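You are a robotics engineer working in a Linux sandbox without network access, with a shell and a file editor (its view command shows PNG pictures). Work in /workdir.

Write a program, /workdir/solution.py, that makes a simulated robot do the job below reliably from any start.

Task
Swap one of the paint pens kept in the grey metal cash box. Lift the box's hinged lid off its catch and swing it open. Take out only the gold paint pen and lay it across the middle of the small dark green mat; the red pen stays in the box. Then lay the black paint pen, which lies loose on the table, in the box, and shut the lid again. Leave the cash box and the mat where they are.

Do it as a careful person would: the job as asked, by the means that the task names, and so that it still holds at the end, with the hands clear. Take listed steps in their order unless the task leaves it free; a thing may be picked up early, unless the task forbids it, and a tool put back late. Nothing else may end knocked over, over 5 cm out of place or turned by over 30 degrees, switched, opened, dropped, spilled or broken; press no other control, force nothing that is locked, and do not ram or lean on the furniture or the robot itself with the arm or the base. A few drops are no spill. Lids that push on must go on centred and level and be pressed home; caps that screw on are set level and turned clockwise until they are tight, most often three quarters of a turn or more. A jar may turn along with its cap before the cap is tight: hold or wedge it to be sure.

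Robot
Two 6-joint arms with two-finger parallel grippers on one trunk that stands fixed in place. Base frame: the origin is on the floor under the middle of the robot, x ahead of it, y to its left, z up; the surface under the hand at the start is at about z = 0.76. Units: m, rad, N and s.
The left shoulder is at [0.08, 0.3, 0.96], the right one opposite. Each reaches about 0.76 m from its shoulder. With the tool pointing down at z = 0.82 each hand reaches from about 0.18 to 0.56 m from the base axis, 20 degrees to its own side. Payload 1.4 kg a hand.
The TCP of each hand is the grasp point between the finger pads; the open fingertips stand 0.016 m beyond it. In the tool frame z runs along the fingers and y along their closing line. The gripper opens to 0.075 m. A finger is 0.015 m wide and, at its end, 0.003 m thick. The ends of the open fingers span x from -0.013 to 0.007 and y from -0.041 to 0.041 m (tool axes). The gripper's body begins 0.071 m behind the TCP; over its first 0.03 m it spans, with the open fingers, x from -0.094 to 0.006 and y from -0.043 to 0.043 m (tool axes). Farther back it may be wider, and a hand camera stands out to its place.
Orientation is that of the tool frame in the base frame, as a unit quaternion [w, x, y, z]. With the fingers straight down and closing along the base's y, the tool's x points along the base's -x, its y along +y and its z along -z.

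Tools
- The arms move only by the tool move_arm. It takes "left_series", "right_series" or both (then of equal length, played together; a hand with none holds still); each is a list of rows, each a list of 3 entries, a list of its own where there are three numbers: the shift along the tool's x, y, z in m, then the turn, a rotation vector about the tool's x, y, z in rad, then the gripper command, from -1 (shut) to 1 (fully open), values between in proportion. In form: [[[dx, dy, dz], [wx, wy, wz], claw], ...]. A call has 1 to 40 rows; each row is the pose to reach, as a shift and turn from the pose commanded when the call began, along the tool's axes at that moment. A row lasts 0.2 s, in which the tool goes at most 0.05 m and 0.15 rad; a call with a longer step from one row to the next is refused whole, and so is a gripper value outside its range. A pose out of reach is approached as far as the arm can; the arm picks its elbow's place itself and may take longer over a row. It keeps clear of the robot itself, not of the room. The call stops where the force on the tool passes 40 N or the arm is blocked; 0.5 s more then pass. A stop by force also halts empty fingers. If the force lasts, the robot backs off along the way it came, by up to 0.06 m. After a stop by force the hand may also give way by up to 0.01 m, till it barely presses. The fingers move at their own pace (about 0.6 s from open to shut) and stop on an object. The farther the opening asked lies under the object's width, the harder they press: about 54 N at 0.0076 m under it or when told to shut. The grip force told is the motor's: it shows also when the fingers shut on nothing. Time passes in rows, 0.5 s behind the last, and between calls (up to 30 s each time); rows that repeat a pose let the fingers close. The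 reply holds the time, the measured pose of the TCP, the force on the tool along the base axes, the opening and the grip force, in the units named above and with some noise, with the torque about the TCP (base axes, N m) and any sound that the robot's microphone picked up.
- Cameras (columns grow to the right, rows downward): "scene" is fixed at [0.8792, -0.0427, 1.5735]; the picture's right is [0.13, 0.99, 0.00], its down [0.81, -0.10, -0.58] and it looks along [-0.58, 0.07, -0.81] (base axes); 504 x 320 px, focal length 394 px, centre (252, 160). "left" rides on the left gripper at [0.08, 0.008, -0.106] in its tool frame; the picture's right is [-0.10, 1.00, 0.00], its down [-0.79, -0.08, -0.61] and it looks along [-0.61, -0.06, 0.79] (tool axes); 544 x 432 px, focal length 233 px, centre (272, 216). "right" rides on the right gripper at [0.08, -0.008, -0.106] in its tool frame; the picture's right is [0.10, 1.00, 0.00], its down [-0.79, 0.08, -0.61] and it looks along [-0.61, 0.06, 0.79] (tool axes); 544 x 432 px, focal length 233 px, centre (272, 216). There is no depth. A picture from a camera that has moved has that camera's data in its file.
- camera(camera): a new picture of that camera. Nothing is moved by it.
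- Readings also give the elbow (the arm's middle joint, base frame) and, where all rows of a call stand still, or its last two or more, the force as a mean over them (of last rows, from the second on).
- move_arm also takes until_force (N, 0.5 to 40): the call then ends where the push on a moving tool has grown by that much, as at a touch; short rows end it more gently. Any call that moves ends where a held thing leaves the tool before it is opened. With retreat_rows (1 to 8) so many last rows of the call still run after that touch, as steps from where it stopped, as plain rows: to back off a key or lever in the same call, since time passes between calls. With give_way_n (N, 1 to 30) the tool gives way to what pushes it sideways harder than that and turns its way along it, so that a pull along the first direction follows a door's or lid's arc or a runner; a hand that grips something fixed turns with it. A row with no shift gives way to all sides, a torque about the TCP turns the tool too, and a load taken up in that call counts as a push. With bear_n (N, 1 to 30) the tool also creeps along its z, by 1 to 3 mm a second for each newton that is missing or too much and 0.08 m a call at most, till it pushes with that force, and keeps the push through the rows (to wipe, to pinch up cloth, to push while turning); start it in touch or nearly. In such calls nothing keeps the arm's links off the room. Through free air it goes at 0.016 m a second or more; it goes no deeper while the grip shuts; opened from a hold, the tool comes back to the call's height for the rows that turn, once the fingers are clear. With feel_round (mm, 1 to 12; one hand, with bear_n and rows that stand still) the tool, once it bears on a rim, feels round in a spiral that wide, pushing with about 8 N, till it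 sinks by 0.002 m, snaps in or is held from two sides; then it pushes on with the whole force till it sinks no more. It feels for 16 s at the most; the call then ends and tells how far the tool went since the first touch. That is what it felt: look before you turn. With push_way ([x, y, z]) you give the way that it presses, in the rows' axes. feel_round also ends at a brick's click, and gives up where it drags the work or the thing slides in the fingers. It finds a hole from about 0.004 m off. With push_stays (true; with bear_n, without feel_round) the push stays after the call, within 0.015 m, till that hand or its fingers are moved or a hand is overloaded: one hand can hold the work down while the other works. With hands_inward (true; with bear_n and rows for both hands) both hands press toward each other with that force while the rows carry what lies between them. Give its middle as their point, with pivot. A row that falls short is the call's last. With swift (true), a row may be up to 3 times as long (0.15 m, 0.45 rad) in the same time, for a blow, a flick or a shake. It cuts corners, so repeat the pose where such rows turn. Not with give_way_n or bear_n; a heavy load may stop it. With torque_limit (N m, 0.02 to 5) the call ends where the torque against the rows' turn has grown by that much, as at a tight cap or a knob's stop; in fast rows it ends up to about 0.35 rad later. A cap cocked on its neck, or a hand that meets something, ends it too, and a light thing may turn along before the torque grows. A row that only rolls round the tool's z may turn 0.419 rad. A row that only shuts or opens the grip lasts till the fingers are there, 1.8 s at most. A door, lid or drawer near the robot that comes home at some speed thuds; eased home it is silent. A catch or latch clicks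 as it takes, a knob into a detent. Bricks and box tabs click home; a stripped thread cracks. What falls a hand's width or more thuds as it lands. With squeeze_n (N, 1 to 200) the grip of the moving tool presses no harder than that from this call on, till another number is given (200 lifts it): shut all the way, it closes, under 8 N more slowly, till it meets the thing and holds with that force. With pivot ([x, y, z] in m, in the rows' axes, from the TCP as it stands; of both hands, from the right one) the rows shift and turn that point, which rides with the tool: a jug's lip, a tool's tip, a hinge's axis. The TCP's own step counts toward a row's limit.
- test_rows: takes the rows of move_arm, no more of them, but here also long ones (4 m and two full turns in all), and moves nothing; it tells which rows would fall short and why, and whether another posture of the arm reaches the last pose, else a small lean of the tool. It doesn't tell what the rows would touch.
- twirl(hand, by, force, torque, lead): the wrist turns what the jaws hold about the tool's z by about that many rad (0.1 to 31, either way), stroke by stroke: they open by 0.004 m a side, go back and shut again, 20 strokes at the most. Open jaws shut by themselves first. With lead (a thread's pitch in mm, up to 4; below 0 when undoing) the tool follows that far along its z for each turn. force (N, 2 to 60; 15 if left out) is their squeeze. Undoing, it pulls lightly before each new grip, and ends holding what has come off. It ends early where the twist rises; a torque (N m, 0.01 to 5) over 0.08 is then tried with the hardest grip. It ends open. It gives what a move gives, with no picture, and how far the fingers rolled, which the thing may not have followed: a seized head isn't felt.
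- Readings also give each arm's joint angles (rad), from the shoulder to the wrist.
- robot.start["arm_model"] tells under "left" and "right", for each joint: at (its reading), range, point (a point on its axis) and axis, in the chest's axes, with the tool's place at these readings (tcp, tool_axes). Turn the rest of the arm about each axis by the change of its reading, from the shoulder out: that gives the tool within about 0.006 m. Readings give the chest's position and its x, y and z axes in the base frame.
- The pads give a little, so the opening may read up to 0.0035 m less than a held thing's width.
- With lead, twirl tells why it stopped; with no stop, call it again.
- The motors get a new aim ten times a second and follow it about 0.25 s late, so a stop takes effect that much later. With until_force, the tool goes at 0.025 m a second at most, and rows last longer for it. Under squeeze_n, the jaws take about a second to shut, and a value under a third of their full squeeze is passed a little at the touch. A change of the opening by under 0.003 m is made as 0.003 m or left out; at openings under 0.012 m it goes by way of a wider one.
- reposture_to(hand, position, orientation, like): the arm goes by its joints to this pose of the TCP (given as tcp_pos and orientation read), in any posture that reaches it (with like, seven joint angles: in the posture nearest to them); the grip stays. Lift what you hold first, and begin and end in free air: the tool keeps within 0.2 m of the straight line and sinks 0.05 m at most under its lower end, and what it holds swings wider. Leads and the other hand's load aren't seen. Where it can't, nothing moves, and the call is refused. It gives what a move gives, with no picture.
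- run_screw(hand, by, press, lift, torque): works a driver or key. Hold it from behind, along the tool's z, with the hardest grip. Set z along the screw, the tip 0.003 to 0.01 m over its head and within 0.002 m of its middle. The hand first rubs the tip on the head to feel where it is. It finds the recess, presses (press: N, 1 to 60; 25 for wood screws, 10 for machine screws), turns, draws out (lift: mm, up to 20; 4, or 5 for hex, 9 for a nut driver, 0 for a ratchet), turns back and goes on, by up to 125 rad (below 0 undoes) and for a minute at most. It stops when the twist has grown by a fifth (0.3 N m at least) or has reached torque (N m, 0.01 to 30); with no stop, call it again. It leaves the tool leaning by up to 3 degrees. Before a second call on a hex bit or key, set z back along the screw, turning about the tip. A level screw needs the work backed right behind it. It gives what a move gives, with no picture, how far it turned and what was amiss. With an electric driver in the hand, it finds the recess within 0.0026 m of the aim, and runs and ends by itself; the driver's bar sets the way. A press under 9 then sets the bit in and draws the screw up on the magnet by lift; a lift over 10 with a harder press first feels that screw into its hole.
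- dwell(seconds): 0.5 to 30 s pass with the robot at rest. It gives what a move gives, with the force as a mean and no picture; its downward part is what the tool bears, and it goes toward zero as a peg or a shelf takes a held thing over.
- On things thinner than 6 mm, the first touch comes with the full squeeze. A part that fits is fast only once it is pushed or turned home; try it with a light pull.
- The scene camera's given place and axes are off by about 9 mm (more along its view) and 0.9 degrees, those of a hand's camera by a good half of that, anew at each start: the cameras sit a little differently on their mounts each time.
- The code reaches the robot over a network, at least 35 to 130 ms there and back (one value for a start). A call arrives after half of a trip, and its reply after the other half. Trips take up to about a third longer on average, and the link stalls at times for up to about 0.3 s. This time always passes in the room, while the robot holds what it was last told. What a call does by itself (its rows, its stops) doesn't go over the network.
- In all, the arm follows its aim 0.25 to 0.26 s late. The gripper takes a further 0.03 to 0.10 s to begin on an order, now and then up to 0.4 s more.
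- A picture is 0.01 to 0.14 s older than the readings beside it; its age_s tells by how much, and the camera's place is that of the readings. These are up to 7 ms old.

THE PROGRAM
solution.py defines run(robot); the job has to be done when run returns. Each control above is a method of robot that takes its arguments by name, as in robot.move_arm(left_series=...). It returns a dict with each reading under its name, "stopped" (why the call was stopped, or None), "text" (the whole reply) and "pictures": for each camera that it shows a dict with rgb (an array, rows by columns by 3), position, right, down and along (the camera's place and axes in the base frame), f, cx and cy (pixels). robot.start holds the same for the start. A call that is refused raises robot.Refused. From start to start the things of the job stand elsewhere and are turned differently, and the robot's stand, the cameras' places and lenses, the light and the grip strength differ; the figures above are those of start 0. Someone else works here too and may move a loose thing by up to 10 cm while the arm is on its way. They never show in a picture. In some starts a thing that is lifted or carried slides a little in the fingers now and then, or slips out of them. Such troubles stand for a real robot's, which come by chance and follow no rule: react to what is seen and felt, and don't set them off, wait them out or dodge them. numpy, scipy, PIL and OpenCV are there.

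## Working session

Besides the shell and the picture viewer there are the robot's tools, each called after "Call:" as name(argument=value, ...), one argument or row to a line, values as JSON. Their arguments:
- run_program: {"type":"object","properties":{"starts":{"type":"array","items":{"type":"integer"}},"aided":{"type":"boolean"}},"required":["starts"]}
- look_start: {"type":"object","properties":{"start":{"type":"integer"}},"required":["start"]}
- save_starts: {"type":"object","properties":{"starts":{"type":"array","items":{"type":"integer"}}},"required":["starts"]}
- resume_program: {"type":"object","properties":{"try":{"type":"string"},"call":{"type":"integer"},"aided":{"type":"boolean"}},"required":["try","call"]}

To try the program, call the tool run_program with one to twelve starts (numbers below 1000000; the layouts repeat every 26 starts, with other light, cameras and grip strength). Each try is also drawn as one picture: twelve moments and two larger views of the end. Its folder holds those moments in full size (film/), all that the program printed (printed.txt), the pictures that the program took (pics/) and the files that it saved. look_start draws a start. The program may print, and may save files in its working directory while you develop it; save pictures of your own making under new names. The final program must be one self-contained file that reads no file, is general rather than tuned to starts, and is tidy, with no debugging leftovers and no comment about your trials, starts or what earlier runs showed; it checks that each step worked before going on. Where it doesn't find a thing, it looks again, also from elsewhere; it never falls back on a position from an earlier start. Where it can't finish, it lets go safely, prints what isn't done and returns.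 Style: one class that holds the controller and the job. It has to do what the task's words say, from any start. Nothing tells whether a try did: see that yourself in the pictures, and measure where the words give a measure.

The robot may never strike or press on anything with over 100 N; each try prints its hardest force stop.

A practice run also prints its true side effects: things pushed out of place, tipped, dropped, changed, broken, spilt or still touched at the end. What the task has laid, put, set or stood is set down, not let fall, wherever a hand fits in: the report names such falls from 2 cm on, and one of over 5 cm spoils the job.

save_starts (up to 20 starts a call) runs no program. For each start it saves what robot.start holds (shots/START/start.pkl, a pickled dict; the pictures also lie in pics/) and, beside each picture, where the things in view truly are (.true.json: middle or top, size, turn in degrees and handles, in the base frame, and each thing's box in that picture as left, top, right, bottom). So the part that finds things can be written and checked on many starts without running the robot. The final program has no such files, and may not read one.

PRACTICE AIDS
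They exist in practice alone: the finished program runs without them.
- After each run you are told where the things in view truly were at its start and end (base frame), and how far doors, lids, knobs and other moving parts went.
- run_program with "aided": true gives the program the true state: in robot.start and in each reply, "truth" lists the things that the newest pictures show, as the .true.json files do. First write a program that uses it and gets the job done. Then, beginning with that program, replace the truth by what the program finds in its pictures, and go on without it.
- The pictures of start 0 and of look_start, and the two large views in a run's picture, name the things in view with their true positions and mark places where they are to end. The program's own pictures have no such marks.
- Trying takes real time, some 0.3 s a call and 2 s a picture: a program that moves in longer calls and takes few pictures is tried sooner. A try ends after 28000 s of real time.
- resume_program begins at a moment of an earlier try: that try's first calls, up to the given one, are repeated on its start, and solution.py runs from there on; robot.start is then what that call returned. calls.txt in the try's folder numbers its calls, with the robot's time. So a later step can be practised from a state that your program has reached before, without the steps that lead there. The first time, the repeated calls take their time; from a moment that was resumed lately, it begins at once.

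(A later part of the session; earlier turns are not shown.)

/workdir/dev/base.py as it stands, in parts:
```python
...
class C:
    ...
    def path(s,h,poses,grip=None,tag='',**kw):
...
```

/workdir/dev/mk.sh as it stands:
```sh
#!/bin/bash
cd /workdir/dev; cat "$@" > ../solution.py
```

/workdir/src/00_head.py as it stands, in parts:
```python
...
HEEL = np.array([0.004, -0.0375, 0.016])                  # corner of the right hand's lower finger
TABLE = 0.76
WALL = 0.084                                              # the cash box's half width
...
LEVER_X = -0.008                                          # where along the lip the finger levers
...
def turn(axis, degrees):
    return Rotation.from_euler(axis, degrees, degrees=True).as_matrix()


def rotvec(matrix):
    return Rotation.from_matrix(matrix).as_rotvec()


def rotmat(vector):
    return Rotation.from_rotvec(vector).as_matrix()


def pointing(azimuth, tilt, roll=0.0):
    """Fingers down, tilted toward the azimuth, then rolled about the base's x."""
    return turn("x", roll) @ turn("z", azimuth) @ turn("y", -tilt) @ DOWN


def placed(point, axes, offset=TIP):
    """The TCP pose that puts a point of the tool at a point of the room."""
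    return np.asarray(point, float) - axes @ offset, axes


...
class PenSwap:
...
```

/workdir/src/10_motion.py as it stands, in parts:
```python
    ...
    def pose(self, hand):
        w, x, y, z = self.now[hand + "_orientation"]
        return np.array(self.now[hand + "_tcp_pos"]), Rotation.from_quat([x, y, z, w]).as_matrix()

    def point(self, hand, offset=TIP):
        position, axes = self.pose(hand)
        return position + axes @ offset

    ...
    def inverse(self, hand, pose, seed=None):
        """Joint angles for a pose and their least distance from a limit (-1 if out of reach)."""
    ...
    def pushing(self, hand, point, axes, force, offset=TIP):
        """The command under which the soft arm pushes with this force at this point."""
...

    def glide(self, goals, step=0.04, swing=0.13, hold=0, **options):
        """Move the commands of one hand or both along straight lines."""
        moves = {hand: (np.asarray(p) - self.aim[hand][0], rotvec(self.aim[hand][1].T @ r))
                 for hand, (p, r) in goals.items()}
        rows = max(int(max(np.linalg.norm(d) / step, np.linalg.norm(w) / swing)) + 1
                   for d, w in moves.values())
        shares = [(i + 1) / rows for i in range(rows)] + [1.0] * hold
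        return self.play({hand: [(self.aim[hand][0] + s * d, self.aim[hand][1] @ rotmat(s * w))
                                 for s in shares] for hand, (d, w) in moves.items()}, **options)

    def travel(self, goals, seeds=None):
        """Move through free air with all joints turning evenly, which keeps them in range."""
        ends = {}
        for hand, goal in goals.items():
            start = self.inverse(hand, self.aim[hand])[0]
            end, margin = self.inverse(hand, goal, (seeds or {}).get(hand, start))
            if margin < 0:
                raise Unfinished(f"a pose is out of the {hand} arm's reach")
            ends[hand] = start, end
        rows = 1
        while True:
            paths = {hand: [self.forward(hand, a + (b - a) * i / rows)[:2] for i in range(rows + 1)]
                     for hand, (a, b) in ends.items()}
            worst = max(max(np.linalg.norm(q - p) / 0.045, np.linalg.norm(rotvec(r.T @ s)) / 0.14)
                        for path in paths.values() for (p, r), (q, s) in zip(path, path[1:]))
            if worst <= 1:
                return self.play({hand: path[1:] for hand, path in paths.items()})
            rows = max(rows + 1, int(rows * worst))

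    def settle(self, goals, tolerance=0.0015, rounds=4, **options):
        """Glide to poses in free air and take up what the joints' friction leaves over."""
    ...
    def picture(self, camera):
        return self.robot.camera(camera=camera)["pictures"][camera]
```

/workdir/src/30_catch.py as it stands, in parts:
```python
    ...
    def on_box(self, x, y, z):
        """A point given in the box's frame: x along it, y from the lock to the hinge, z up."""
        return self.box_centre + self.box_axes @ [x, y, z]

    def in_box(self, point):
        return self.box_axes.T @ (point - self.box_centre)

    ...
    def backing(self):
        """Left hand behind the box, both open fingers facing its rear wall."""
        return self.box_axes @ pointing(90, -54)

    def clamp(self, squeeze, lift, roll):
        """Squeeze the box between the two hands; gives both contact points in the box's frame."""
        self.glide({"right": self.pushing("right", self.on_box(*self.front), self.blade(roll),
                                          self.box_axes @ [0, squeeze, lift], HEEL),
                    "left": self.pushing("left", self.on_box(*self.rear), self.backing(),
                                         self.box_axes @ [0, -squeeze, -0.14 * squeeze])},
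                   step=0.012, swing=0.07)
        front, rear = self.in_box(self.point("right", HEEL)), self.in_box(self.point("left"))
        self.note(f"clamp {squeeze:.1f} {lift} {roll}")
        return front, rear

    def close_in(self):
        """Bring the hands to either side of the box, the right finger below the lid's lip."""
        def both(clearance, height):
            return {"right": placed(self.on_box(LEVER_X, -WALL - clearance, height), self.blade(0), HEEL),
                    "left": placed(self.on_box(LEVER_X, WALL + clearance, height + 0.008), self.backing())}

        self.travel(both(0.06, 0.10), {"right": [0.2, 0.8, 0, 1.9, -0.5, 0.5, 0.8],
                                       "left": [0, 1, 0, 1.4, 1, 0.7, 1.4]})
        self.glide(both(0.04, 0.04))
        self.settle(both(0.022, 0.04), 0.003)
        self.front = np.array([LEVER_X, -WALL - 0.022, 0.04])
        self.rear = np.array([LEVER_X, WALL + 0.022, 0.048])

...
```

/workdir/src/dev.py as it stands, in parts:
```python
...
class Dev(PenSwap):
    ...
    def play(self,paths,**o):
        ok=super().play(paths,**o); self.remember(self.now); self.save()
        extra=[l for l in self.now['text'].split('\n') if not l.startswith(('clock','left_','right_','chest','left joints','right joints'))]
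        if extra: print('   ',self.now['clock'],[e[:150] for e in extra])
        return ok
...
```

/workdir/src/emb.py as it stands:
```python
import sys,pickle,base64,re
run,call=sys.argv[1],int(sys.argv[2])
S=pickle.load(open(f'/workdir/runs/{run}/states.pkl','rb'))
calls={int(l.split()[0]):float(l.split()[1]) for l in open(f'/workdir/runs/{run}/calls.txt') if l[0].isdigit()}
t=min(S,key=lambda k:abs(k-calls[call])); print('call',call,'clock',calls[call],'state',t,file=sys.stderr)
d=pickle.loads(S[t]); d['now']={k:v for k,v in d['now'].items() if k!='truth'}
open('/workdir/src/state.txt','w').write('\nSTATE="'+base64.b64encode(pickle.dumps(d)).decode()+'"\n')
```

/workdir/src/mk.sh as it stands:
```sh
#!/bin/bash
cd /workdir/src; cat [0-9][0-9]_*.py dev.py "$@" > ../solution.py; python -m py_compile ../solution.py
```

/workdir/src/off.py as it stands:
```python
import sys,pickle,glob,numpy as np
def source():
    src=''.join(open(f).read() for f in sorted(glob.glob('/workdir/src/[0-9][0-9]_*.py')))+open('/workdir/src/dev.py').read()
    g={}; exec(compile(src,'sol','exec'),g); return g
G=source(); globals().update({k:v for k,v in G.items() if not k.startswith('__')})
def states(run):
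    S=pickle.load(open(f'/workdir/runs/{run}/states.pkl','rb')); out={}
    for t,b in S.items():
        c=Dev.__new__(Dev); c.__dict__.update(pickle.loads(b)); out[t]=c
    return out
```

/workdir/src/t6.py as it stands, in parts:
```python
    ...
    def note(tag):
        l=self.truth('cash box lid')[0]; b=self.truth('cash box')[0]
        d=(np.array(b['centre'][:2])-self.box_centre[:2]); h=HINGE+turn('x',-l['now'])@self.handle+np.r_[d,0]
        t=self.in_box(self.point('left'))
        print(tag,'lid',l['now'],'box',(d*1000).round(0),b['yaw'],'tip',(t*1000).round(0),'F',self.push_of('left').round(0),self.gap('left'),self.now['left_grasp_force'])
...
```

Call:
run_program(
  starts=[10],
  aided=true,
)

```text
start 10: the program ran to its end; ended at 86 s after 77 calls; force stops 0; side effects: none; picture: runs/043_start10/film.png
truly, at the start (base frame, m): cash box lid middle [0.47, 0.048, 0.836], turned to -0.0 degrees (shut 0.0, open 105.0); small craft mat middle [0.414, -0.207, 0.761], turned -32.0 degrees; paint pen middle [0.336, -0.13, 0.766], turned -90.0 degrees; paint pen cap middle [0.283, -0.131, 0.766], turned -90.0 degrees; tape backing middle [0.574, -0.186, 0.76], its own corners [[0.61, -0.166, 0.76], [0.536, -0.17, 0.76], [0.538, -0.206, 0.76], [0.613, -0.202, 0.76]], 100% lying open; tape backing middle [0.627, -0.293, 0.76], its own corners [[0.63, -0.266, 0.76], [0.603, -0.28, 0.76], [0.624, -0.319, 0.76], [0.651, -0.305, 0.76]], 100% lying open; 50 dollar hang tag middle [0.402, 0.537, 0.76], turned -177.0 degrees; 35 dollar hang tag middle [0.345, 0.537, 0.76], turned 180.0 degrees; cash box middle [0.47, 0.05, 0.786], turned 0.0 degrees; packed bath pouf middle [0.646, 0.467, 0.815], turned -86.0 degrees; fern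 gift bow middle [0.653, 0.441, 0.986], turned -88.0 degrees; fern gift bag middle [0.686, 0.451, 0.861]; bottle cap middle [0.694, 0.484, 0.914], turned -83.0 degrees; shower gel bottle middle [0.694, 0.484, 0.837], turned -83.0 degrees; cellophane sleeve middle [0.724, -0.212, 0.76], its own corners [[0.84, -0.197, 0.76], [0.672, -0.108, 0.76], [0.608, -0.227, 0.76], [0.776, -0.316, 0.76]], 100% lying open; tape roll middle [0.661, -0.08, 0.769], turned -90.0 degrees
truly, at the end (base frame, m): cash box lid middle [0.47, 0.048, 0.836], turned to -0.0 degrees (shut 0.0, open 105.0); small craft mat middle [0.414, -0.207, 0.761], turned -32.0 degrees; paint pen middle [0.336, -0.13, 0.766], turned -90.0 degrees; tape backing middle [0.574, -0.186, 0.76], its own corners [[0.61, -0.166, 0.76], [0.536, -0.17, 0.76], [0.538, -0.206, 0.76], [0.613, -0.202, 0.76]], 100% lying open; ribbon offcut middle [0.64, -0.417, 0.762]; cellophane sleeve middle [0.724, -0.212, 0.76], its own corners [[0.84, -0.197, 0.76], [0.672, -0.108, 0.76], [0.608, -0.227, 0.76], [0.776, -0.316, 0.76]], 100% lying open; leaflet middle [0.728, -0.2, 0.762], its own corners [[0.819, -0.189, 0.761], [0.687, -0.118, 0.761], [0.637, -0.211, 0.761], [0.769, -0.282, 0.761]], 100% lying open; leaflet middle [0.726, -0.196, 0.761], its own corners [[0.816, -0.177, 0.76], [0.678, -0.118, 0.76], [0.637, -0.215, 0.76], [0.774, -0.274, 0.76]], 100% lying open; paper scrap middle [0.633, -0.552, 0.761], its own corners [[0.679, -0.516, 0.76], [0.574, -0.55, 0.76], [0.586, -0.588, 0.76], [0.691, -0.554, 0.76]], 100% lying open; 50 dollar hang tag middle [0.402, 0.537, 0.76], turned -177.0 degrees; 35 dollar hang tag middle [0.345, 0.537, 0.76], turned 180.0 degrees; cash box middle [0.47, 0.05, 0.786], turned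 0.0 degrees; tape roll middle [0.661, -0.08, 0.769], turned -90.0 degrees; paint pen cap middle [0.283, -0.131, 0.766], turned -90.0 degrees; packed bath pouf middle [0.646, 0.467, 0.815], turned -86.0 degrees; soap box middle [0.665, -0.606, 0.79], turned -164.0 degrees
truly, parts that move: cash box lid turns from 0 (shut) to 105 (open) degrees: -0 at the start, -0 to -0 on the way, -0 at the end
1 ['ok(0.104,0.30)', 'ok(0.112,0.32)', 'ok(0.118,0.35)', 'ok(0.125,0.37)', 'ok(0.133,0.40)'] 32
2 ['ok(0.103,0.29)', 'ok(0.112,0.32)', 'ok(0.118,0.34)', 'ok(0.124,0.36)', 'ok(0.132,0.39)'] 32
3 ['ok(0.104,0.30)', 'ok(0.112,0.32)', 'ok(0.117,0.34)', 'ok(0.125,0.37)', 'ok(0.133,0.39)'] 32
6 ['ok(0.103,0.30)', 'ok(0.111,0.32)', 'ok(0.116,0.34)', 'ok(0.124,0.36)', 'ok(0.133,0.39)'] 32
```

```bash
cd /workdir/src; cat > t9.py <<'E'
def run(robot):
    self=c=Dev(robot); c.claw['right']=-1
    R=pointing(0,20); p=np.array([0.52,-0.33,0.76])
    c.travel({'right':placed(p+[0,0,0.03],R)}); c.settle({'right':placed(p+[0,0,0.005],R)})
    def go(F,rows,yaw=0):
        goal=c.pushing('right',p,turn('z',yaw)@R,[0,0,-F]); a=c.aim['right']; P0=c.pose('right')[0]
        w=rotvec(a[1].T@goal[1]); t=c.now['clock']
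        ok=PenSwap.play(c,{'right':[(a[0]+(goal[0]-a[0])*(i+1)/rows,a[1]@rotmat(w*(i+1)/rows)) for i in range(rows)]})
        P,A=c.pose('right')
        return f"{'ok' if ok else 'STOP'+c.now['text'].split('row ')[-1][:2]}({np.linalg.norm(goal[0]-P):.3f},c{np.linalg.norm(goal[0]-a[0]):.3f},t{c.now['clock']-t:.1f})",ok
    def reset(F):
        c.glide({'right':placed(p+[0,0,0.01],R)}); c.glide({'right':placed(p+[0,0,0.0],R)})
        for f in np.arange(2,F+1,2): go(f,1)
    for base,rows in ((2,2),(2,6),(14,2),(14,6),(24,3)):
        out=[]; reset(base)
        for dF in (4,8,12,15,18):
            if base+dF>36: break
            try: s,ok=go(base+dF,rows)
            except robot.Refused: s,ok='ref',True
            out.append(s)
            if not ok: break
            s,ok=go(base,max(rows,3))
            if not ok: out.append('back'+s); break
        print(base,rows,*out)
    for base,rows in ((18,2),(18,3),(18,6),(28,3)):
        out=[]; reset(base)
        for yaw,dF in ((11,0),(0,0),(11,-2),(22,-4),(11,-2),(0,0)):
            s,ok=go(base+dF,rows,yaw); out.append(s)
            if not ok: break
        print('yaw',base,rows,*out)
E
./mk.sh t9.py
```

```text
(no output)
```

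Call:
run_program(
  starts=[10],
  aided=true,
)

```text
start 10: the program ran to its end; ended at 166 s after 159 calls; force stops 0; side effects: none; picture: runs/044_start10/film.png
truly, at the start (base frame, m): cash box lid middle [0.47, 0.048, 0.836], turned to -0.0 degrees (shut 0.0, open 105.0); small craft mat middle [0.414, -0.207, 0.761], turned -32.0 degrees; paint pen middle [0.336, -0.13, 0.766], turned -90.0 degrees; paint pen cap middle [0.283, -0.131, 0.766], turned -90.0 degrees; tape backing middle [0.574, -0.186, 0.76], its own corners [[0.61, -0.166, 0.76], [0.536, -0.17, 0.76], [0.538, -0.206, 0.76], [0.613, -0.202, 0.76]], 100% lying open; tape backing middle [0.627, -0.293, 0.76], its own corners [[0.63, -0.266, 0.76], [0.603, -0.28, 0.76], [0.624, -0.319, 0.76], [0.651, -0.305, 0.76]], 100% lying open; 50 dollar hang tag middle [0.402, 0.537, 0.76], turned -177.0 degrees; 35 dollar hang tag middle [0.345, 0.537, 0.76], turned 180.0 degrees; cash box middle [0.47, 0.05, 0.786], turned 0.0 degrees; packed bath pouf middle [0.646, 0.467, 0.815], turned -86.0 degrees; fern gift bow middle [0.653, 0.441, 0.986], turned -88.0 degrees; fern gift bag middle [0.686, 0.451, 0.861]; bottle cap middle [0.694, 0.484, 0.914], turned -83.0 degrees; shower gel bottle middle [0.694, 0.484, 0.837], turned -83.0 degrees; cellophane sleeve middle [0.724, -0.212, 0.76], its own corners [[0.84, -0.197, 0.76], [0.672, -0.108, 0.76], [0.608, -0.227, 0.76], [0.776, -0.316, 0.76]], 100% lying open; tape roll middle [0.661, -0.08, 0.769], turned -90.0 degrees
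truly, at the end (base frame, m): cash box lid middle [0.47, 0.048, 0.836], turned to -0.0 degrees (shut 0.0, open 105.0); small craft mat middle [0.414, -0.207, 0.761], turned -32.0 degrees; paint pen middle [0.336, -0.13, 0.766], turned -90.0 degrees; tape backing middle [0.574, -0.186, 0.76], its own corners [[0.61, -0.166, 0.76], [0.536, -0.17, 0.76], [0.538, -0.206, 0.76], [0.613, -0.202, 0.76]], 100% lying open; ribbon offcut middle [0.64, -0.417, 0.762]; cellophane sleeve middle [0.724, -0.212, 0.76], its own corners [[0.84, -0.197, 0.76], [0.672, -0.108, 0.76], [0.608, -0.227, 0.76], [0.776, -0.316, 0.76]], 100% lying open; paper scrap middle [0.633, -0.552, 0.761], its own corners [[0.679, -0.516, 0.76], [0.574, -0.55, 0.76], [0.586, -0.588, 0.76], [0.691, -0.554, 0.76]], 100% lying open; leaflet middle [0.728, -0.2, 0.762], its own corners [[0.819, -0.189, 0.761], [0.687, -0.118, 0.761], [0.637, -0.211, 0.761], [0.769, -0.282, 0.761]], 100% lying open; leaflet middle [0.726, -0.196, 0.761], its own corners [[0.816, -0.177, 0.76], [0.678, -0.118, 0.76], [0.637, -0.215, 0.76], [0.774, -0.274, 0.76]], 100% lying open; 50 dollar hang tag middle [0.402, 0.537, 0.76], turned -177.0 degrees; 35 dollar hang tag middle [0.345, 0.537, 0.76], turned 180.0 degrees; cash box middle [0.47, 0.05, 0.786], turned 0.0 degrees; tape roll middle [0.661, -0.08, 0.769], turned -90.0 degrees; paint pen cap middle [0.283, -0.131, 0.766], turned -90.0 degrees; packed bath pouf middle [0.646, 0.467, 0.815], turned -86.0 degrees; soap box middle [0.665, -0.606, 0.79], turned -164.0 degrees
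truly, parts that move: cash box lid turns from 0 (shut) to 105 (open) degrees: -0 at the start, -0 to -0 on the way, -0 at the end
2 2 ok(0.031,c0.019,t0.9) ok(0.048,c0.038,t1.1) ok(0.066,c0.057,t0.9) ok(0.079,c0.070,t1.0) ok(0.092,c0.084,t1.0)
2 6 ok(0.030,c0.019,t1.8) ok(0.048,c0.038,t1.8) ok(0.066,c0.057,t1.9) ok(0.078,c0.070,t1.8) ok(0.091,c0.084,t1.8)
14 2 ok(0.084,c0.018,t1.0) ok(0.099,c0.037,t1.0) ok(0.114,c0.055,t1.0) ok(0.124,c0.068,t1.0) ok(0.135,c0.081,t1.0)
14 6 ok(0.084,c0.018,t1.8) ok(0.100,c0.037,t1.8) ok(0.115,c0.055,t1.8) ok(0.123,c0.068,t1.7) ok(0.136,c0.081,t1.8)
24 3 ok(0.120,c0.018,t1.2) ok(0.135,c0.035,t1.2) STOP3 (0.165,c0.053,t1.5)
    97.3 ['stops so far: 1']
    98.0 ['stops so far: 1']
yaw 18 2 ok(0.081,c0.002,t1.0) ok(0.080,c0.002,t0.9) ok(0.073,c0.010,t1.0) ok(0.063,c0.011,t0.9) ok(0.073,c0.011,t1.0) ok(0.080,c0.010,t1.0)
    111.9 ['stops so far: 1']
    112.7 ['stops so far: 1']
yaw 18 3 ok(0.079,c0.002,t1.1) ok(0.080,c0.002,t1.2) ok(0.070,c0.010,t1.1) ok(0.061,c0.011,t1.2) ok(0.071,c0.011,t1.2) ok(0.080,c0.010,t1.1)
    127.6 ['stops so far: 1']
    128.3 ['stops so far: 1']
yaw 18 6 ok(0.078,c0.002,t1.8) ok(0.079,c0.002,t1.8) ok(0.070,c0.010,t1.7) ok(0.061,c0.011,t1.8) ok(0.070,c0.011,t1.7) ok(0.078,c0.010,t1.8)
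    147.3 ['stops so far: 1']
    148.0 ['stops so far: 1']
yaw 28 3 ok(0.113,c0.003,t1.2) ok(0.114,c0.003,t1.1) ok(0.105,c0.011,t1.2) ok(0.096,c0.012,t1.1) ok(0.105,c0.012,t1.2) ok(0.114,c0.011,t1.2)
```

```bash
cd /workdir/src; cat > t9.py <<'E'
def run(robot):
    self=c=Dev(robot); c.claw['right']=-1
    for tilt,x,rows in ((40,0.56,2),(55,0.58,2),(55,0.58,1),(68,0.60,2),(68,0.60,5)):
        R=pointing(0,tilt); p=np.array([x,-0.33,0.76])
        c.travel({'right':placed(p+[0,0,0.03],R)}); c.settle({'right':placed(p+[0,0,0.005],R)})
        out=[]
        for F in np.arange(4,33,1.5):
            goal=c.pushing('right',p,R,[0,0,-F]); a=c.aim['right']; P,A=c.pose('right'); w=rotvec(a[1].T@goal[1])
            ok=PenSwap.play(c,{'right':[(a[0]+(goal[0]-a[0])*(i+1)/rows,a[1]@rotmat(w*(i+1)/rows)) for i in range(rows)]})
            out.append(f"{'ok' if ok else 'STOP'}({np.linalg.norm(goal[0]-P):.3f},{np.linalg.norm(rotvec(goal[1]@A.T)):.2f},F{F},{np.linalg.norm(c.now['right_wrist_force']):.1f})")
            if not ok: break
        print(tilt,rows,*out[-3:]); 
        PenSwap.play(c,{'right':[c.aim['right']]})
        c.glide({'right':placed(p+[0,0,0.02],R)})
E
sed -i "s/if not l.startswith(('clock',/if not l.startswith(('stops so far','clock',/" dev.py
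./mk.sh t9.py
```

```text
(no output)
```

Call:
run_program(
  starts=[10],
  aided=true,
)

```text
start 10: the program ran to its end; ended at 49 s after 53 calls; force stops 6, the hardest at 57 N; side effects: none; picture: runs/045_start10/film.png
truly, at the start (base frame, m): cash box lid middle [0.47, 0.048, 0.836], turned to -0.0 degrees (shut 0.0, open 105.0); small craft mat middle [0.414, -0.207, 0.761], turned -32.0 degrees; paint pen middle [0.336, -0.13, 0.766], turned -90.0 degrees; paint pen cap middle [0.283, -0.131, 0.766], turned -90.0 degrees; tape backing middle [0.574, -0.186, 0.76], its own corners [[0.61, -0.166, 0.76], [0.536, -0.17, 0.76], [0.538, -0.206, 0.76], [0.613, -0.202, 0.76]], 100% lying open; tape backing middle [0.627, -0.293, 0.76], its own corners [[0.63, -0.266, 0.76], [0.603, -0.28, 0.76], [0.624, -0.319, 0.76], [0.651, -0.305, 0.76]], 100% lying open; 50 dollar hang tag middle [0.402, 0.537, 0.76], turned -177.0 degrees; 35 dollar hang tag middle [0.345, 0.537, 0.76], turned 180.0 degrees; cash box middle [0.47, 0.05, 0.786], turned 0.0 degrees; packed bath pouf middle [0.646, 0.467, 0.815], turned -86.0 degrees; fern gift bow middle [0.653, 0.441, 0.986], turned -88.0 degrees; fern gift bag middle [0.686, 0.451, 0.861]; bottle cap middle [0.694, 0.484, 0.914], turned -83.0 degrees; shower gel bottle middle [0.694, 0.484, 0.837], turned -83.0 degrees; cellophane sleeve middle [0.724, -0.212, 0.76], its own corners [[0.84, -0.197, 0.76], [0.672, -0.108, 0.76], [0.608, -0.227, 0.76], [0.776, -0.316, 0.76]], 100% lying open; tape roll middle [0.661, -0.08, 0.769], turned -90.0 degrees
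truly, at the end (base frame, m): cash box lid middle [0.47, 0.048, 0.836], turned to -0.0 degrees (shut 0.0, open 105.0); small craft mat middle [0.414, -0.207, 0.761], turned -32.0 degrees; paint pen middle [0.336, -0.13, 0.766], turned -90.0 degrees; tape backing middle [0.627, -0.293, 0.76], its own corners [[0.63, -0.266, 0.76], [0.603, -0.28, 0.76], [0.624, -0.319, 0.76], [0.651, -0.305, 0.76]], 100% lying open; ribbon offcut middle [0.64, -0.417, 0.762]; tape backing middle [0.574, -0.186, 0.76], its own corners [[0.61, -0.166, 0.76], [0.536, -0.17, 0.76], [0.538, -0.206, 0.76], [0.613, -0.202, 0.76]], 100% lying open; cellophane sleeve middle [0.724, -0.212, 0.76], its own corners [[0.84, -0.197, 0.76], [0.672, -0.108, 0.76], [0.608, -0.227, 0.76], [0.776, -0.316, 0.76]], 100% lying open; leaflet middle [0.728, -0.2, 0.762], its own corners [[0.819, -0.189, 0.761], [0.687, -0.118, 0.761], [0.637, -0.211, 0.761], [0.769, -0.282, 0.761]], 100% lying open; leaflet middle [0.726, -0.196, 0.761], its own corners [[0.816, -0.177, 0.76], [0.678, -0.118, 0.76], [0.637, -0.215, 0.76], [0.774, -0.274, 0.76]], 100% lying open; paper scrap middle [0.633, -0.552, 0.761], its own corners [[0.679, -0.516, 0.76], [0.574, -0.55, 0.76], [0.586, -0.588, 0.76], [0.691, -0.554, 0.76]], 100% lying open; tape roll middle [0.661, -0.08, 0.769], turned -90.0 degrees; 50 dollar hang tag middle [0.402, 0.537, 0.76], turned -177.0 degrees; 35 dollar hang tag middle [0.345, 0.537, 0.76], turned 180.0 degrees; cash box middle [0.47, 0.05, 0.786], turned 0.0 degrees; soap box middle [0.665, -0.606, 0.79], turned -164.0 degrees; packed bath pouf middle [0.646, 0.467, 0.815], turned -86.0 degrees
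truly, parts that move: cash box lid turns from 0 (shut) to 105 (open) degrees: -0 at the start, -0 to -0 on the way, -0 at the end
40 2 ok(0.119,0.36,F16.0,18.9) ok(0.129,0.39,F17.5,19.4) STOP(0.139,0.42,F19.0,2.5)
55 2 ok(0.069,0.20,F7.0,9.7) ok(0.082,0.24,F8.5,12.8) STOP(0.096,0.28,F10.0,0.5)
55 1 ok(0.096,0.28,F10.0,14.2) ok(0.108,0.32,F11.5,16.0) STOP(0.121,0.36,F13.0,1.4)
    40.7 ['stopped in row 1 (right hand): the force on the tool passed its limit at 50 N (the readings are from after the stop); the commanded pose is now the me']
68 2 STOP(0.058,0.02,F4.0,3.6)
    43.7 ['stopped in row 2 (right hand): the force on the tool passed its limit at 45 N (the readings are from after the stop); the commanded pose is now the me']
    45.5 ['stopped in row 1 (right hand): the force on the tool passed its limit at 57 N (the readings are from after the stop); the commanded pose is now the me']
68 5 STOP(0.067,0.04,F4.0,5.4)
    48.5 ['stopped in row 1 (right hand): the force on the tool passed its limit at 44 N (the readings are from after the stop); the commanded pose is now the me']
```

```bash
cd /workdir; cat > /tmp/a.py <<'E'
import sys,re; sys.path.insert(0,'/workdir/src')
from off import *
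S=states('042_start25'); c=S[17.2]
def blade(roll,g,p0=15,sk=11):
        roll, pitch, skew = np.radians([roll, p0 + g * roll, sk])
        edge = np.array([np.sqrt(np.cos(roll) ** 2 - np.sin(skew) ** 2), -np.sin(skew), np.sin(roll)])
        azimuth = np.arctan2(edge[1], edge[0]) + np.arccos(np.tan(pitch) * edge[2] / np.hypot(*edge[:2]))
        along = np.cos(pitch) * np.array([np.cos(azimuth), np.sin(azimuth), -np.tan(pitch)])
        return np.array([-edge, np.cross(along, -edge), along]).T
for bx in [(0.47,0.05),(0.52,0.15),(0.57,0.05)]:
  c.box_centre=np.r_[bx,TABLE]
  for g in (0.45,0.2,0.0):
    out=[]
    for roll,F in((0,20),(22,20),(30,17),(36,14),(41,11)):
        R=blade(roll,g); pt=c.on_box(LEVER_X,-WALL,0.056); P=placed(pt,R,HEEL)
        a=c.pushing('right',pt,R,np.array([0,F,3.]),HEEL); q,m=c.inverse('right',a)
        lag=np.linalg.norm(a[0]-P[0])
        out.append(f"{1000*lag/np.hypot(F,3):.1f} cam{1000*((P[0]+R@[0.095,-0.008,-0.122])[2]-.76):.0f} J4 {q[4]:.2f} J5 {q[5]:.2f} |")
    print(bx,g,*out)
# left approach
for bx in [(0.47,0.15),(0.52,0.15),(0.57,0.05),(0.52,0.1)]:
  c.box_centre=np.r_[bx,TABLE]
  for cl,h in((0.06,0.108),(0.04,0.10),(0.04,0.048),(0.022,0.048),(0,0.048),(0.1,0.13)):
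    q,m=c.inverse('left',placed(c.on_box(LEVER_X,WALL+cl,h),c.backing()),[0, 1, 0, 1.4, 1, 0.7, 1.4]); print(bx,cl,h,round(m,2),q.round(2))
E
python /tmp/a.py
```

```text
(0.47, 0.05) 0.45 3.0 cam120 J4 -0.65 J5 0.39 | 4.4 cam104 J4 -0.64 J5 0.61 | 5.4 cam98 J4 -0.68 J5 0.81 | 6.5 cam92 J4 -0.69 J5 1.02 | 7.7 cam88 J4 -0.66 J5 1.28 |
(0.47, 0.05) 0.2 3.0 cam120 J4 -0.65 J5 0.39 | 3.9 cam93 J4 -0.78 J5 0.54 | 4.5 cam83 J4 -0.84 J5 0.66 | 5.2 cam76 J4 -0.89 J5 0.81 | 6.1 cam70 J4 -0.92 J5 0.96 |
(0.47, 0.05) 0.0 3.0 cam120 J4 -0.65 J5 0.39 | 3.5 cam84 J4 -0.90 J5 0.49 | 3.9 cam71 J4 -0.99 J5 0.57 | 4.3 cam61 J4 -1.06 J5 0.65 | 4.8 cam53 J4 -1.12 J5 0.75 |
(0.52, 0.15) 0.45 4.2 cam120 J4 -0.62 J5 0.57 | 5.8 cam104 J4 -0.57 J5 0.78 | 6.9 cam98 J4 -0.56 J5 0.96 | 8.1 cam92 J4 -0.53 J5 1.16 | 9.3 cam88 J4 -0.47 J5 1.39 |
(0.52, 0.15) 0.2 4.2 cam120 J4 -0.62 J5 0.57 | 5.3 cam93 J4 -0.70 J5 0.71 | 6.0 cam83 J4 -0.73 J5 0.83 | 6.9 cam76 J4 -0.75 J5 0.97 | 7.9 cam70 J4 -0.76 J5 1.12 |
(0.52, 0.15) 0.0 4.2 cam120 J4 -0.62 J5 0.57 | 4.9 cam84 J4 -0.82 J5 0.67 | 5.3 cam71 J4 -0.88 J5 0.75 | 5.9 cam61 J4 -0.92 J5 0.83 | 6.6 cam53 J4 -0.95 J5 0.92 |
(0.57, 0.05) 0.45 4.1 cam120 J4 -0.25 J5 0.35 | 5.3 cam104 J4 -0.31 J5 0.55 | 6.1 cam98 J4 -0.38 J5 0.73 | 7.0 cam92 J4 -0.42 J5 0.93 | 8.1 cam88 J4 -0.43 J5 1.17 |
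(0.57, 0.05) 0.2 4.1 cam120 J4 -0.25 J5 0.35 | 4.9 cam93 J4 -0.44 J5 0.48 | 5.4 cam83 J4 -0.53 J5 0.60 | 6.0 cam76 J4 -0.59 J5 0.73 | 6.7 cam70 J4 -0.65 J5 0.88 |
(0.57, 0.05) 0.0 4.1 cam120 J4 -0.25 J5 0.35 | 4.5 cam84 J4 -0.56 J5 0.43 | 4.8 cam71 J4 -0.66 J5 0.50 | 5.2 cam61 J4 -0.74 J5 0.58 | 5.7 cam53 J4 -0.81 J5 0.67 |
(0.47, 0.15) 0.06 0.108 0.14 [-0.39  0.97  0.    1.25  1.4   0.73  0.96]
(0.47, 0.15) 0.04 0.1 0.24 [-0.35  0.94  0.    1.34  1.3   0.71  1.02]
(0.47, 0.15) 0.04 0.048 0.36 [-0.35  1.06  0.    1.35  1.18  0.71  1.02]
(0.47, 0.15) 0.022 0.048 0.43 [-0.31  1.02  0.    1.41  1.1   0.69  1.08]
(0.47, 0.15) 0 0.048 0.52 [-0.26  0.99  0.    1.48  1.01  0.67  1.15]
(0.47, 0.15) 0.1 0.13 -1.0 [-0.47  1.04  0.    1.04  1.54  0.77  0.85]
(0.52, 0.15) 0.06 0.108 -1.0 [-0.35  1.19  0.    0.81  1.54  0.71  1.01]
(0.52, 0.15) 0.04 0.1 0.08 [-0.31  1.14  0.    0.94  1.46  0.69  1.07]
(0.52, 0.15) 0.04 0.048 0.19 [-0.31  1.24  0.    0.96  1.34  0.69  1.07]
(0.52, 0.15) 0.022 0.048 0.27 [-0.28  1.2   0.    1.04  1.26  0.68  1.12]
(0.52, 0.15) 0 0.048 0.37 [-0.23  1.15  0.    1.13  1.16  0.66  1.19]
(0.52, 0.15) 0.1 0.13 -1.0 [-0.43  1.4   0.    0.3   1.54  0.74  0.91]
(0.57, 0.05) 0.06 0.108 0.16 [-0.13  1.23  0.    0.71  1.38  0.64  1.35]
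(0.57, 0.05) 0.04 0.1 0.28 [-0.09  1.2   0.    0.81  1.26  0.63  1.42]
(0.57, 0.05) 0.04 0.048 0.4 [-0.09  1.29  0.    0.84  1.14  0.63  1.42]
(0.57, 0.05) 0.022 0.048 0.48 [-0.06  1.26  0.    0.9   1.06  0.63  1.48]
(0.57, 0.05) 0 0.048 0.51 [-0.01  1.23  0.    0.96  0.97  0.63  1.55]
(0.57, 0.05) 0.1 0.13 -1.0 [-0.21  1.43  0.    0.22  1.54  0.66  1.23]
(0.52, 0.1) 0.06 0.108 0.19 [-0.25  1.06  0.    1.06  1.35  0.67  1.16]
(0.52, 0.1) 0.04 0.1 0.29 [-0.21  1.03  0.    1.14  1.24  0.66  1.22]
(0.52, 0.1) 0.04 0.048 0.42 [-0.21  1.14  0.    1.16  1.12  0.66  1.22]
(0.52, 0.1) 0.022 0.048 0.49 [-0.17  1.11  0.    1.22  1.04  0.65  1.29]
(0.52, 0.1) 0 0.048 0.58 [-0.12  1.07  0.    1.28  0.95  0.64  1.36]
(0.52, 0.1) 0.1 0.13 -1.0 [-0.33  1.13  0.    0.84  1.54  0.7   1.04]
```

```bash
cd /workdir/src; python - <<'E'
s=open('10_motion.py').read()
a=s.index('    def glide'); b=s.index('    def travel')
s=s[:a]+'''    def glide(self, *stations, step=0.04, swing=0.13, hold=0, **options):
        """Move the commands of one hand or both along straight lines from station to station."""
        paths = {hand: [self.aim[hand]] for hand in stations[0]}
        for goals in stations:
            starts = {hand: paths[hand][-1] for hand in goals}
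            moves = {hand: (p - starts[hand][0], rotvec(starts[hand][1].T @ r))
                     for hand, (p, r) in goals.items()}
            rows = max(int(max(np.linalg.norm(d) / step, np.linalg.norm(w) / swing)) + 1
                       for d, w in moves.values())
            for hand, (d, w) in moves.items():
                paths[hand] += [(starts[hand][0] + s * d, starts[hand][1] @ rotmat(s * w))
                                for s in np.arange(1, rows + 1) / rows]
        return self.play({hand: path[1:] + path[-1:] * hold for hand, path in paths.items()}, **options)

'''+s[b:]
open('10_motion.py','w').write(s)
s=open('30_catch.py').read()
a=s.index('    def clamp'); b=s.index('    def close_in')
s=s[:a]+'''    def clamp(self, *stages):
        """Squeeze the box between the hands, by stages of (squeeze, lift, roll); gives the contacts."""
        self.glide(*[{"right": self.pushing("right", self.on_box(*self.front), self.blade(roll),
                                            self.box_axes @ [0, squeeze, lift], HEEL),
                      "left": self.pushing("left", self.on_box(*self.rear), self.backing(),
                                           self.box_axes @ [0, -squeeze, -0.14 * squeeze])}
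                     for squeeze, lift, roll in stages], step=0.012, swing=0.07)
        self.note(f"clamp {stages[-1]}")
        return self.in_box(self.point("right", HEEL)), self.in_box(self.point("left"))

'''+s[b:]
import re
s=re.sub(r'self\.clamp\(([^()]*)\)',r'self.clamp((\1))',s)
open('30_catch.py','w').write(s)
E
cat > t9.py <<'E'
def run(robot):
    self=c=Dev(robot,STATE); c.quiet=False; c.picture('scene'); s=15
    front,_=self.clamp((s*.85,3,30),(s*.75,3,36),(s*.6,3,41),(s*.3,3,41),(2,4,41))
    for _ in range(3):
        self.front[2] = front[2]
        front, _ = self.clamp((2.0, 4.0, 41))
E
grep -E " 22.2 s" ../runs/042_start25/calls.txt;  python emb.py 042_start25 $(grep -E " 22.2 s" ../runs/042_start25/calls.txt | cut -d' ' -f1); ./mk.sh state.txt t9.py; grep -n "clamp((" 30_catch.py | head -3
```

```text
22 22.2 s move_arm
49:                front, rear = self.clamp((squeeze, 0, 0))
59:        self.clamp((0, 0, 0))
61:            front, _ = self.clamp((0, 4.5, 0))call 22 clock 22.2 state 22.2
```

Call:
resume_program(
  try="042_start25",
  call=22,
  aided=true,
)

```text
start 25: the program ran to its end; ended at 28 s after 5 calls; force stops 0; side effects: cash box lid is still touched; picture: runs/046_start25/film.png
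truly, at the start (base frame, m): cash box lid middle [0.57, 0.048, 0.836], turned to -0.0 degrees (shut 0.0, open 105.0); paint pen middle [0.536, 0.033, 0.77], turned -90.0 degrees; small craft mat middle [0.575, -0.329, 0.761], turned 12.0 degrees; paint pen middle [0.436, -0.13, 0.766], turned -90.0 degrees; paint pen cap middle [0.383, -0.131, 0.766], turned -90.0 degrees; 25 dollar hang tag middle [0.388, 0.537, 0.76], turned 177.0 degrees; 35 dollar hang tag middle [0.445, 0.537, 0.76], turned 180.0 degrees; 50 dollar hang tag middle [0.502, 0.537, 0.76], turned -177.0 degrees; paint pen cap middle [0.484, 0.032, 0.77], turned -90.0 degrees; tape backing middle [0.674, -0.186, 0.76], its own corners [[0.71, -0.166, 0.76], [0.636, -0.17, 0.76], [0.638, -0.206, 0.76], [0.713, -0.202, 0.76]], 100% lying open; cash box middle [0.57, 0.05, 0.786], turned 0.0 degrees; tape backing middle [0.727, -0.293, 0.76], its own corners [[0.73, -0.266, 0.76], [0.703, -0.28, 0.76], [0.724, -0.319, 0.76], [0.751, -0.305, 0.76]], 100% lying open; ribbon offcut middle [0.74, -0.417, 0.762]; water glass middle [0.4, -0.683, 0.813], turned -90.0 degrees; fern gift bow middle [0.753, 0.441, 0.986], turned -88.0 degrees; fern gift bag middle [0.786, 0.451, 0.861]
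truly, at the end (base frame, m): cash box lid middle [0.572, 0.049, 0.843], turned to 4.6 degrees (shut 0.0, open 105.0); small craft mat middle [0.575, -0.329, 0.761], turned 12.0 degrees; cash box middle [0.572, 0.049, 0.786], turned 2.0 degrees; tape backing middle [0.674, -0.186, 0.76], its own corners [[0.71, -0.166, 0.76], [0.636, -0.17, 0.76], [0.638, -0.206, 0.76], [0.713, -0.202, 0.76]], 100% lying open; tape roll middle [0.761, -0.08, 0.769], turned -90.0 degrees; 25 dollar price card middle [0.8, -0.023, 0.761], its own corners [[0.793, 0.027, 0.76], [0.76, -0.055, 0.76], [0.807, -0.074, 0.76], [0.841, 0.008, 0.76]], 100% lying open; 35 dollar price card middle [0.805, -0.028, 0.762], its own corners [[0.793, 0.021, 0.761], [0.769, -0.064, 0.761], [0.818, -0.078, 0.76], [0.842, 0.007, 0.761]], 100% lying open; 50 dollar price card middle [0.81, -0.034, 0.762], its own corners [[0.794, 0.015, 0.762], [0.776, -0.072, 0.761], [0.826, -0.082, 0.76], [0.844, 0.005, 0.761]], 100% lying open; leaflet middle [0.826, -0.196, 0.761], its own corners [[0.916, -0.177, 0.76], [0.778, -0.118, 0.76], [0.737, -0.215, 0.76], [0.874, -0.274, 0.76]], 100% lying open; tape backing middle [0.727, -0.293, 0.76], its own corners [[0.73, -0.266, 0.76], [0.703, -0.28, 0.76], [0.724, -0.319, 0.76], [0.751, -0.305, 0.76]], 100% lying open; leaflet middle [0.828, -0.2, 0.762], its own corners [[0.919, -0.189, 0.761], [0.787, -0.118, 0.761], [0.737, -0.211, 0.761], [0.869, -0.282, 0.761]], 100% lying open; cellophane sleeve middle [0.824, -0.212, 0.76], its own corners [[0.94, -0.197, 0.76], [0.772, -0.108, 0.76], [0.708, -0.227, 0.76], [0.876, -0.316, 0.76]], 100% lying open; body mist bottle middle [0.8, 0.409, 0.855], turned -85.0 degrees; packed bath pouf middle [0.746, 0.467, 0.815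], turned -86.0 degrees; fern gift bag middle [0.786, 0.451, 0.861]; packed bath pouf middle [0.905, 0.328, 0.815], turned -80.0 degrees
truly, parts that move: cash box lid turns from 0 (shut) to 105 (open) degrees: -0 at the start, -0 to 4.6 on the way, 4.6 at the end
25.6 clamp (2, 4, 41) R [  2.5 -75.   70.5] [-0.6  2.6  2.9] L [-7. 77. 50.] [-0. -3. -1.] lid 1.7 box [ 2. -1.] 2.0 0
26.4 clamp (2.0, 4.0, 41) R [  2.6 -75.1  72.3] [-2.4  1.4  4.4] L [-7. 77. 50.] [-0. -3. -1.] lid 2.2 box [ 2. -1.] 2.0 0
27.1 clamp (2.0, 4.0, 41) R [  2.5 -75.1  75.6] [-1.7  1.8  3.8] L [-7. 77. 50.] [-0. -3. -1.] lid 3.2 box [ 2. -1.] 2.0 0
27.9 clamp (2.0, 4.0, 41) R [  2.7 -75.   80.1] [-1.6  1.9  3.7] L [-7. 77. 50.] [-0. -3. -1.] lid 4.6 box [ 2. -1.] 2.0 0
```

```bash
cd /workdir; cat > /tmp/a.py <<'E'
import sys,re; sys.path.insert(0,'/workdir/src')
from off import *
S=states('042_start25'); c=S[17.2]
for bx in [(0.47,0.05),(0.47,0.17),(0.54,0.17),(0.59,0.07)]:
  c.box_centre=np.r_[bx,TABLE]
  for cl,h,t,yaw in((0.05,0.11,54,0),(0.05,0.11,40,0),(0.05,0.11,54,20),(0.05,0.11,45,30),(0.045,0.048,54,0),(0.045,0.048,54,15)):
    q,m=c.inverse('left',placed(c.on_box(LEVER_X,WALL+cl,h),turn('z',yaw)@pointing(90,-t)),[0, 1, 0, 1.4, 1, 0.7, 1.4]); print(bx,cl,h,t,yaw,round(m,2),q.round(2))
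E
python /tmp/a.py
```

```text
(0.47, 0.05) 0.05 0.11 54 0 0.57 [-0.14  0.77  0.    1.59  0.97  0.64  1.34]
(0.47, 0.05) 0.05 0.11 40 0 0.59 [-0.08  0.66  0.    1.61  0.94  0.88  1.46]
(0.47, 0.05) 0.05 0.11 54 20 0.13 [-0.13  0.5   0.    2.09  0.26  0.66  1.93]
(0.47, 0.05) 0.05 0.11 45 30 -1.0 [-0.07  0.34  0.    2.22  0.17  0.88  2.06]
(0.47, 0.05) 0.045 0.048 54 0 0.6 [-0.13  0.91  0.    1.62  0.78  0.64  1.36]
(0.47, 0.05) 0.045 0.048 54 15 0.26 [-0.12  0.73  0.    2.01  0.21  0.64  1.8 ]
(0.47, 0.17) 0.05 0.11 54 0 0.09 [-0.41  0.99  0.    1.21  1.44  0.74  0.93]
(0.47, 0.17) 0.05 0.11 40 0 0.26 [-0.36  0.82  0.    1.33  1.28  0.93  1.11]
(0.47, 0.17) 0.05 0.11 54 20 0.6 [-0.45  0.68  0.    1.75  0.84  0.64  1.4 ]
(0.47, 0.17) 0.05 0.11 45 30 0.33 [-0.41  0.48  0.    1.97  0.58  0.79  1.73]
(0.47, 0.17) 0.045 0.048 54 0 0.26 [-0.4   1.11  0.    1.25  1.28  0.73  0.95]
(0.47, 0.17) 0.045 0.048 54 15 0.61 [-0.43  0.89  0.    1.67  0.81  0.65  1.29]
(0.54, 0.17) 0.05 0.11 54 0 -1.0 [-0.36  1.5   0.    0.17  1.54  0.71  1.01]
(0.54, 0.17) 0.05 0.11 40 0 -1.0 [-0.31  1.16  0.    0.68  1.54  0.91  1.17]
(0.54, 0.17) 0.05 0.11 54 20 0.54 [-0.38  0.87  0.    1.4   0.91  0.63  1.52]
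(0.54, 0.17) 0.05 0.11 45 30 0.24 [-0.34  0.67  0.    1.65  0.64  0.8   1.82]
(0.54, 0.17) 0.045 0.048 54 0 -1.0 [-0.35  1.49  0.    0.44  1.54  0.71  1.02]
(0.54, 0.17) 0.045 0.048 54 15 0.6 [-0.37  1.08  0.    1.27  0.94  0.64  1.39]
(0.59, 0.07) 0.05 0.11 54 0 -1.0 [-0.14  1.53  0.    0.11  1.54  0.64  1.33]
(0.59, 0.07) 0.05 0.11 40 0 -1.0 [-0.1   1.41  0.    0.18  1.54  0.88  1.44]
(0.59, 0.07) 0.05 0.11 54 20 0.14 [-0.14  0.87  0.    1.41  0.58  0.66  1.92]
(0.59, 0.07) 0.05 0.11 45 30 -1.0 [-0.09  0.72  0.    1.59  0.44  0.87  2.06]
(0.59, 0.07) 0.045 0.048 54 0 -1.0 [-0.13  1.62  0.    0.16  1.54  0.64  1.35]
(0.59, 0.07) 0.045 0.048 54 15 0.28 [-0.14  1.08  0.    1.27  0.62  0.64  1.78]
```

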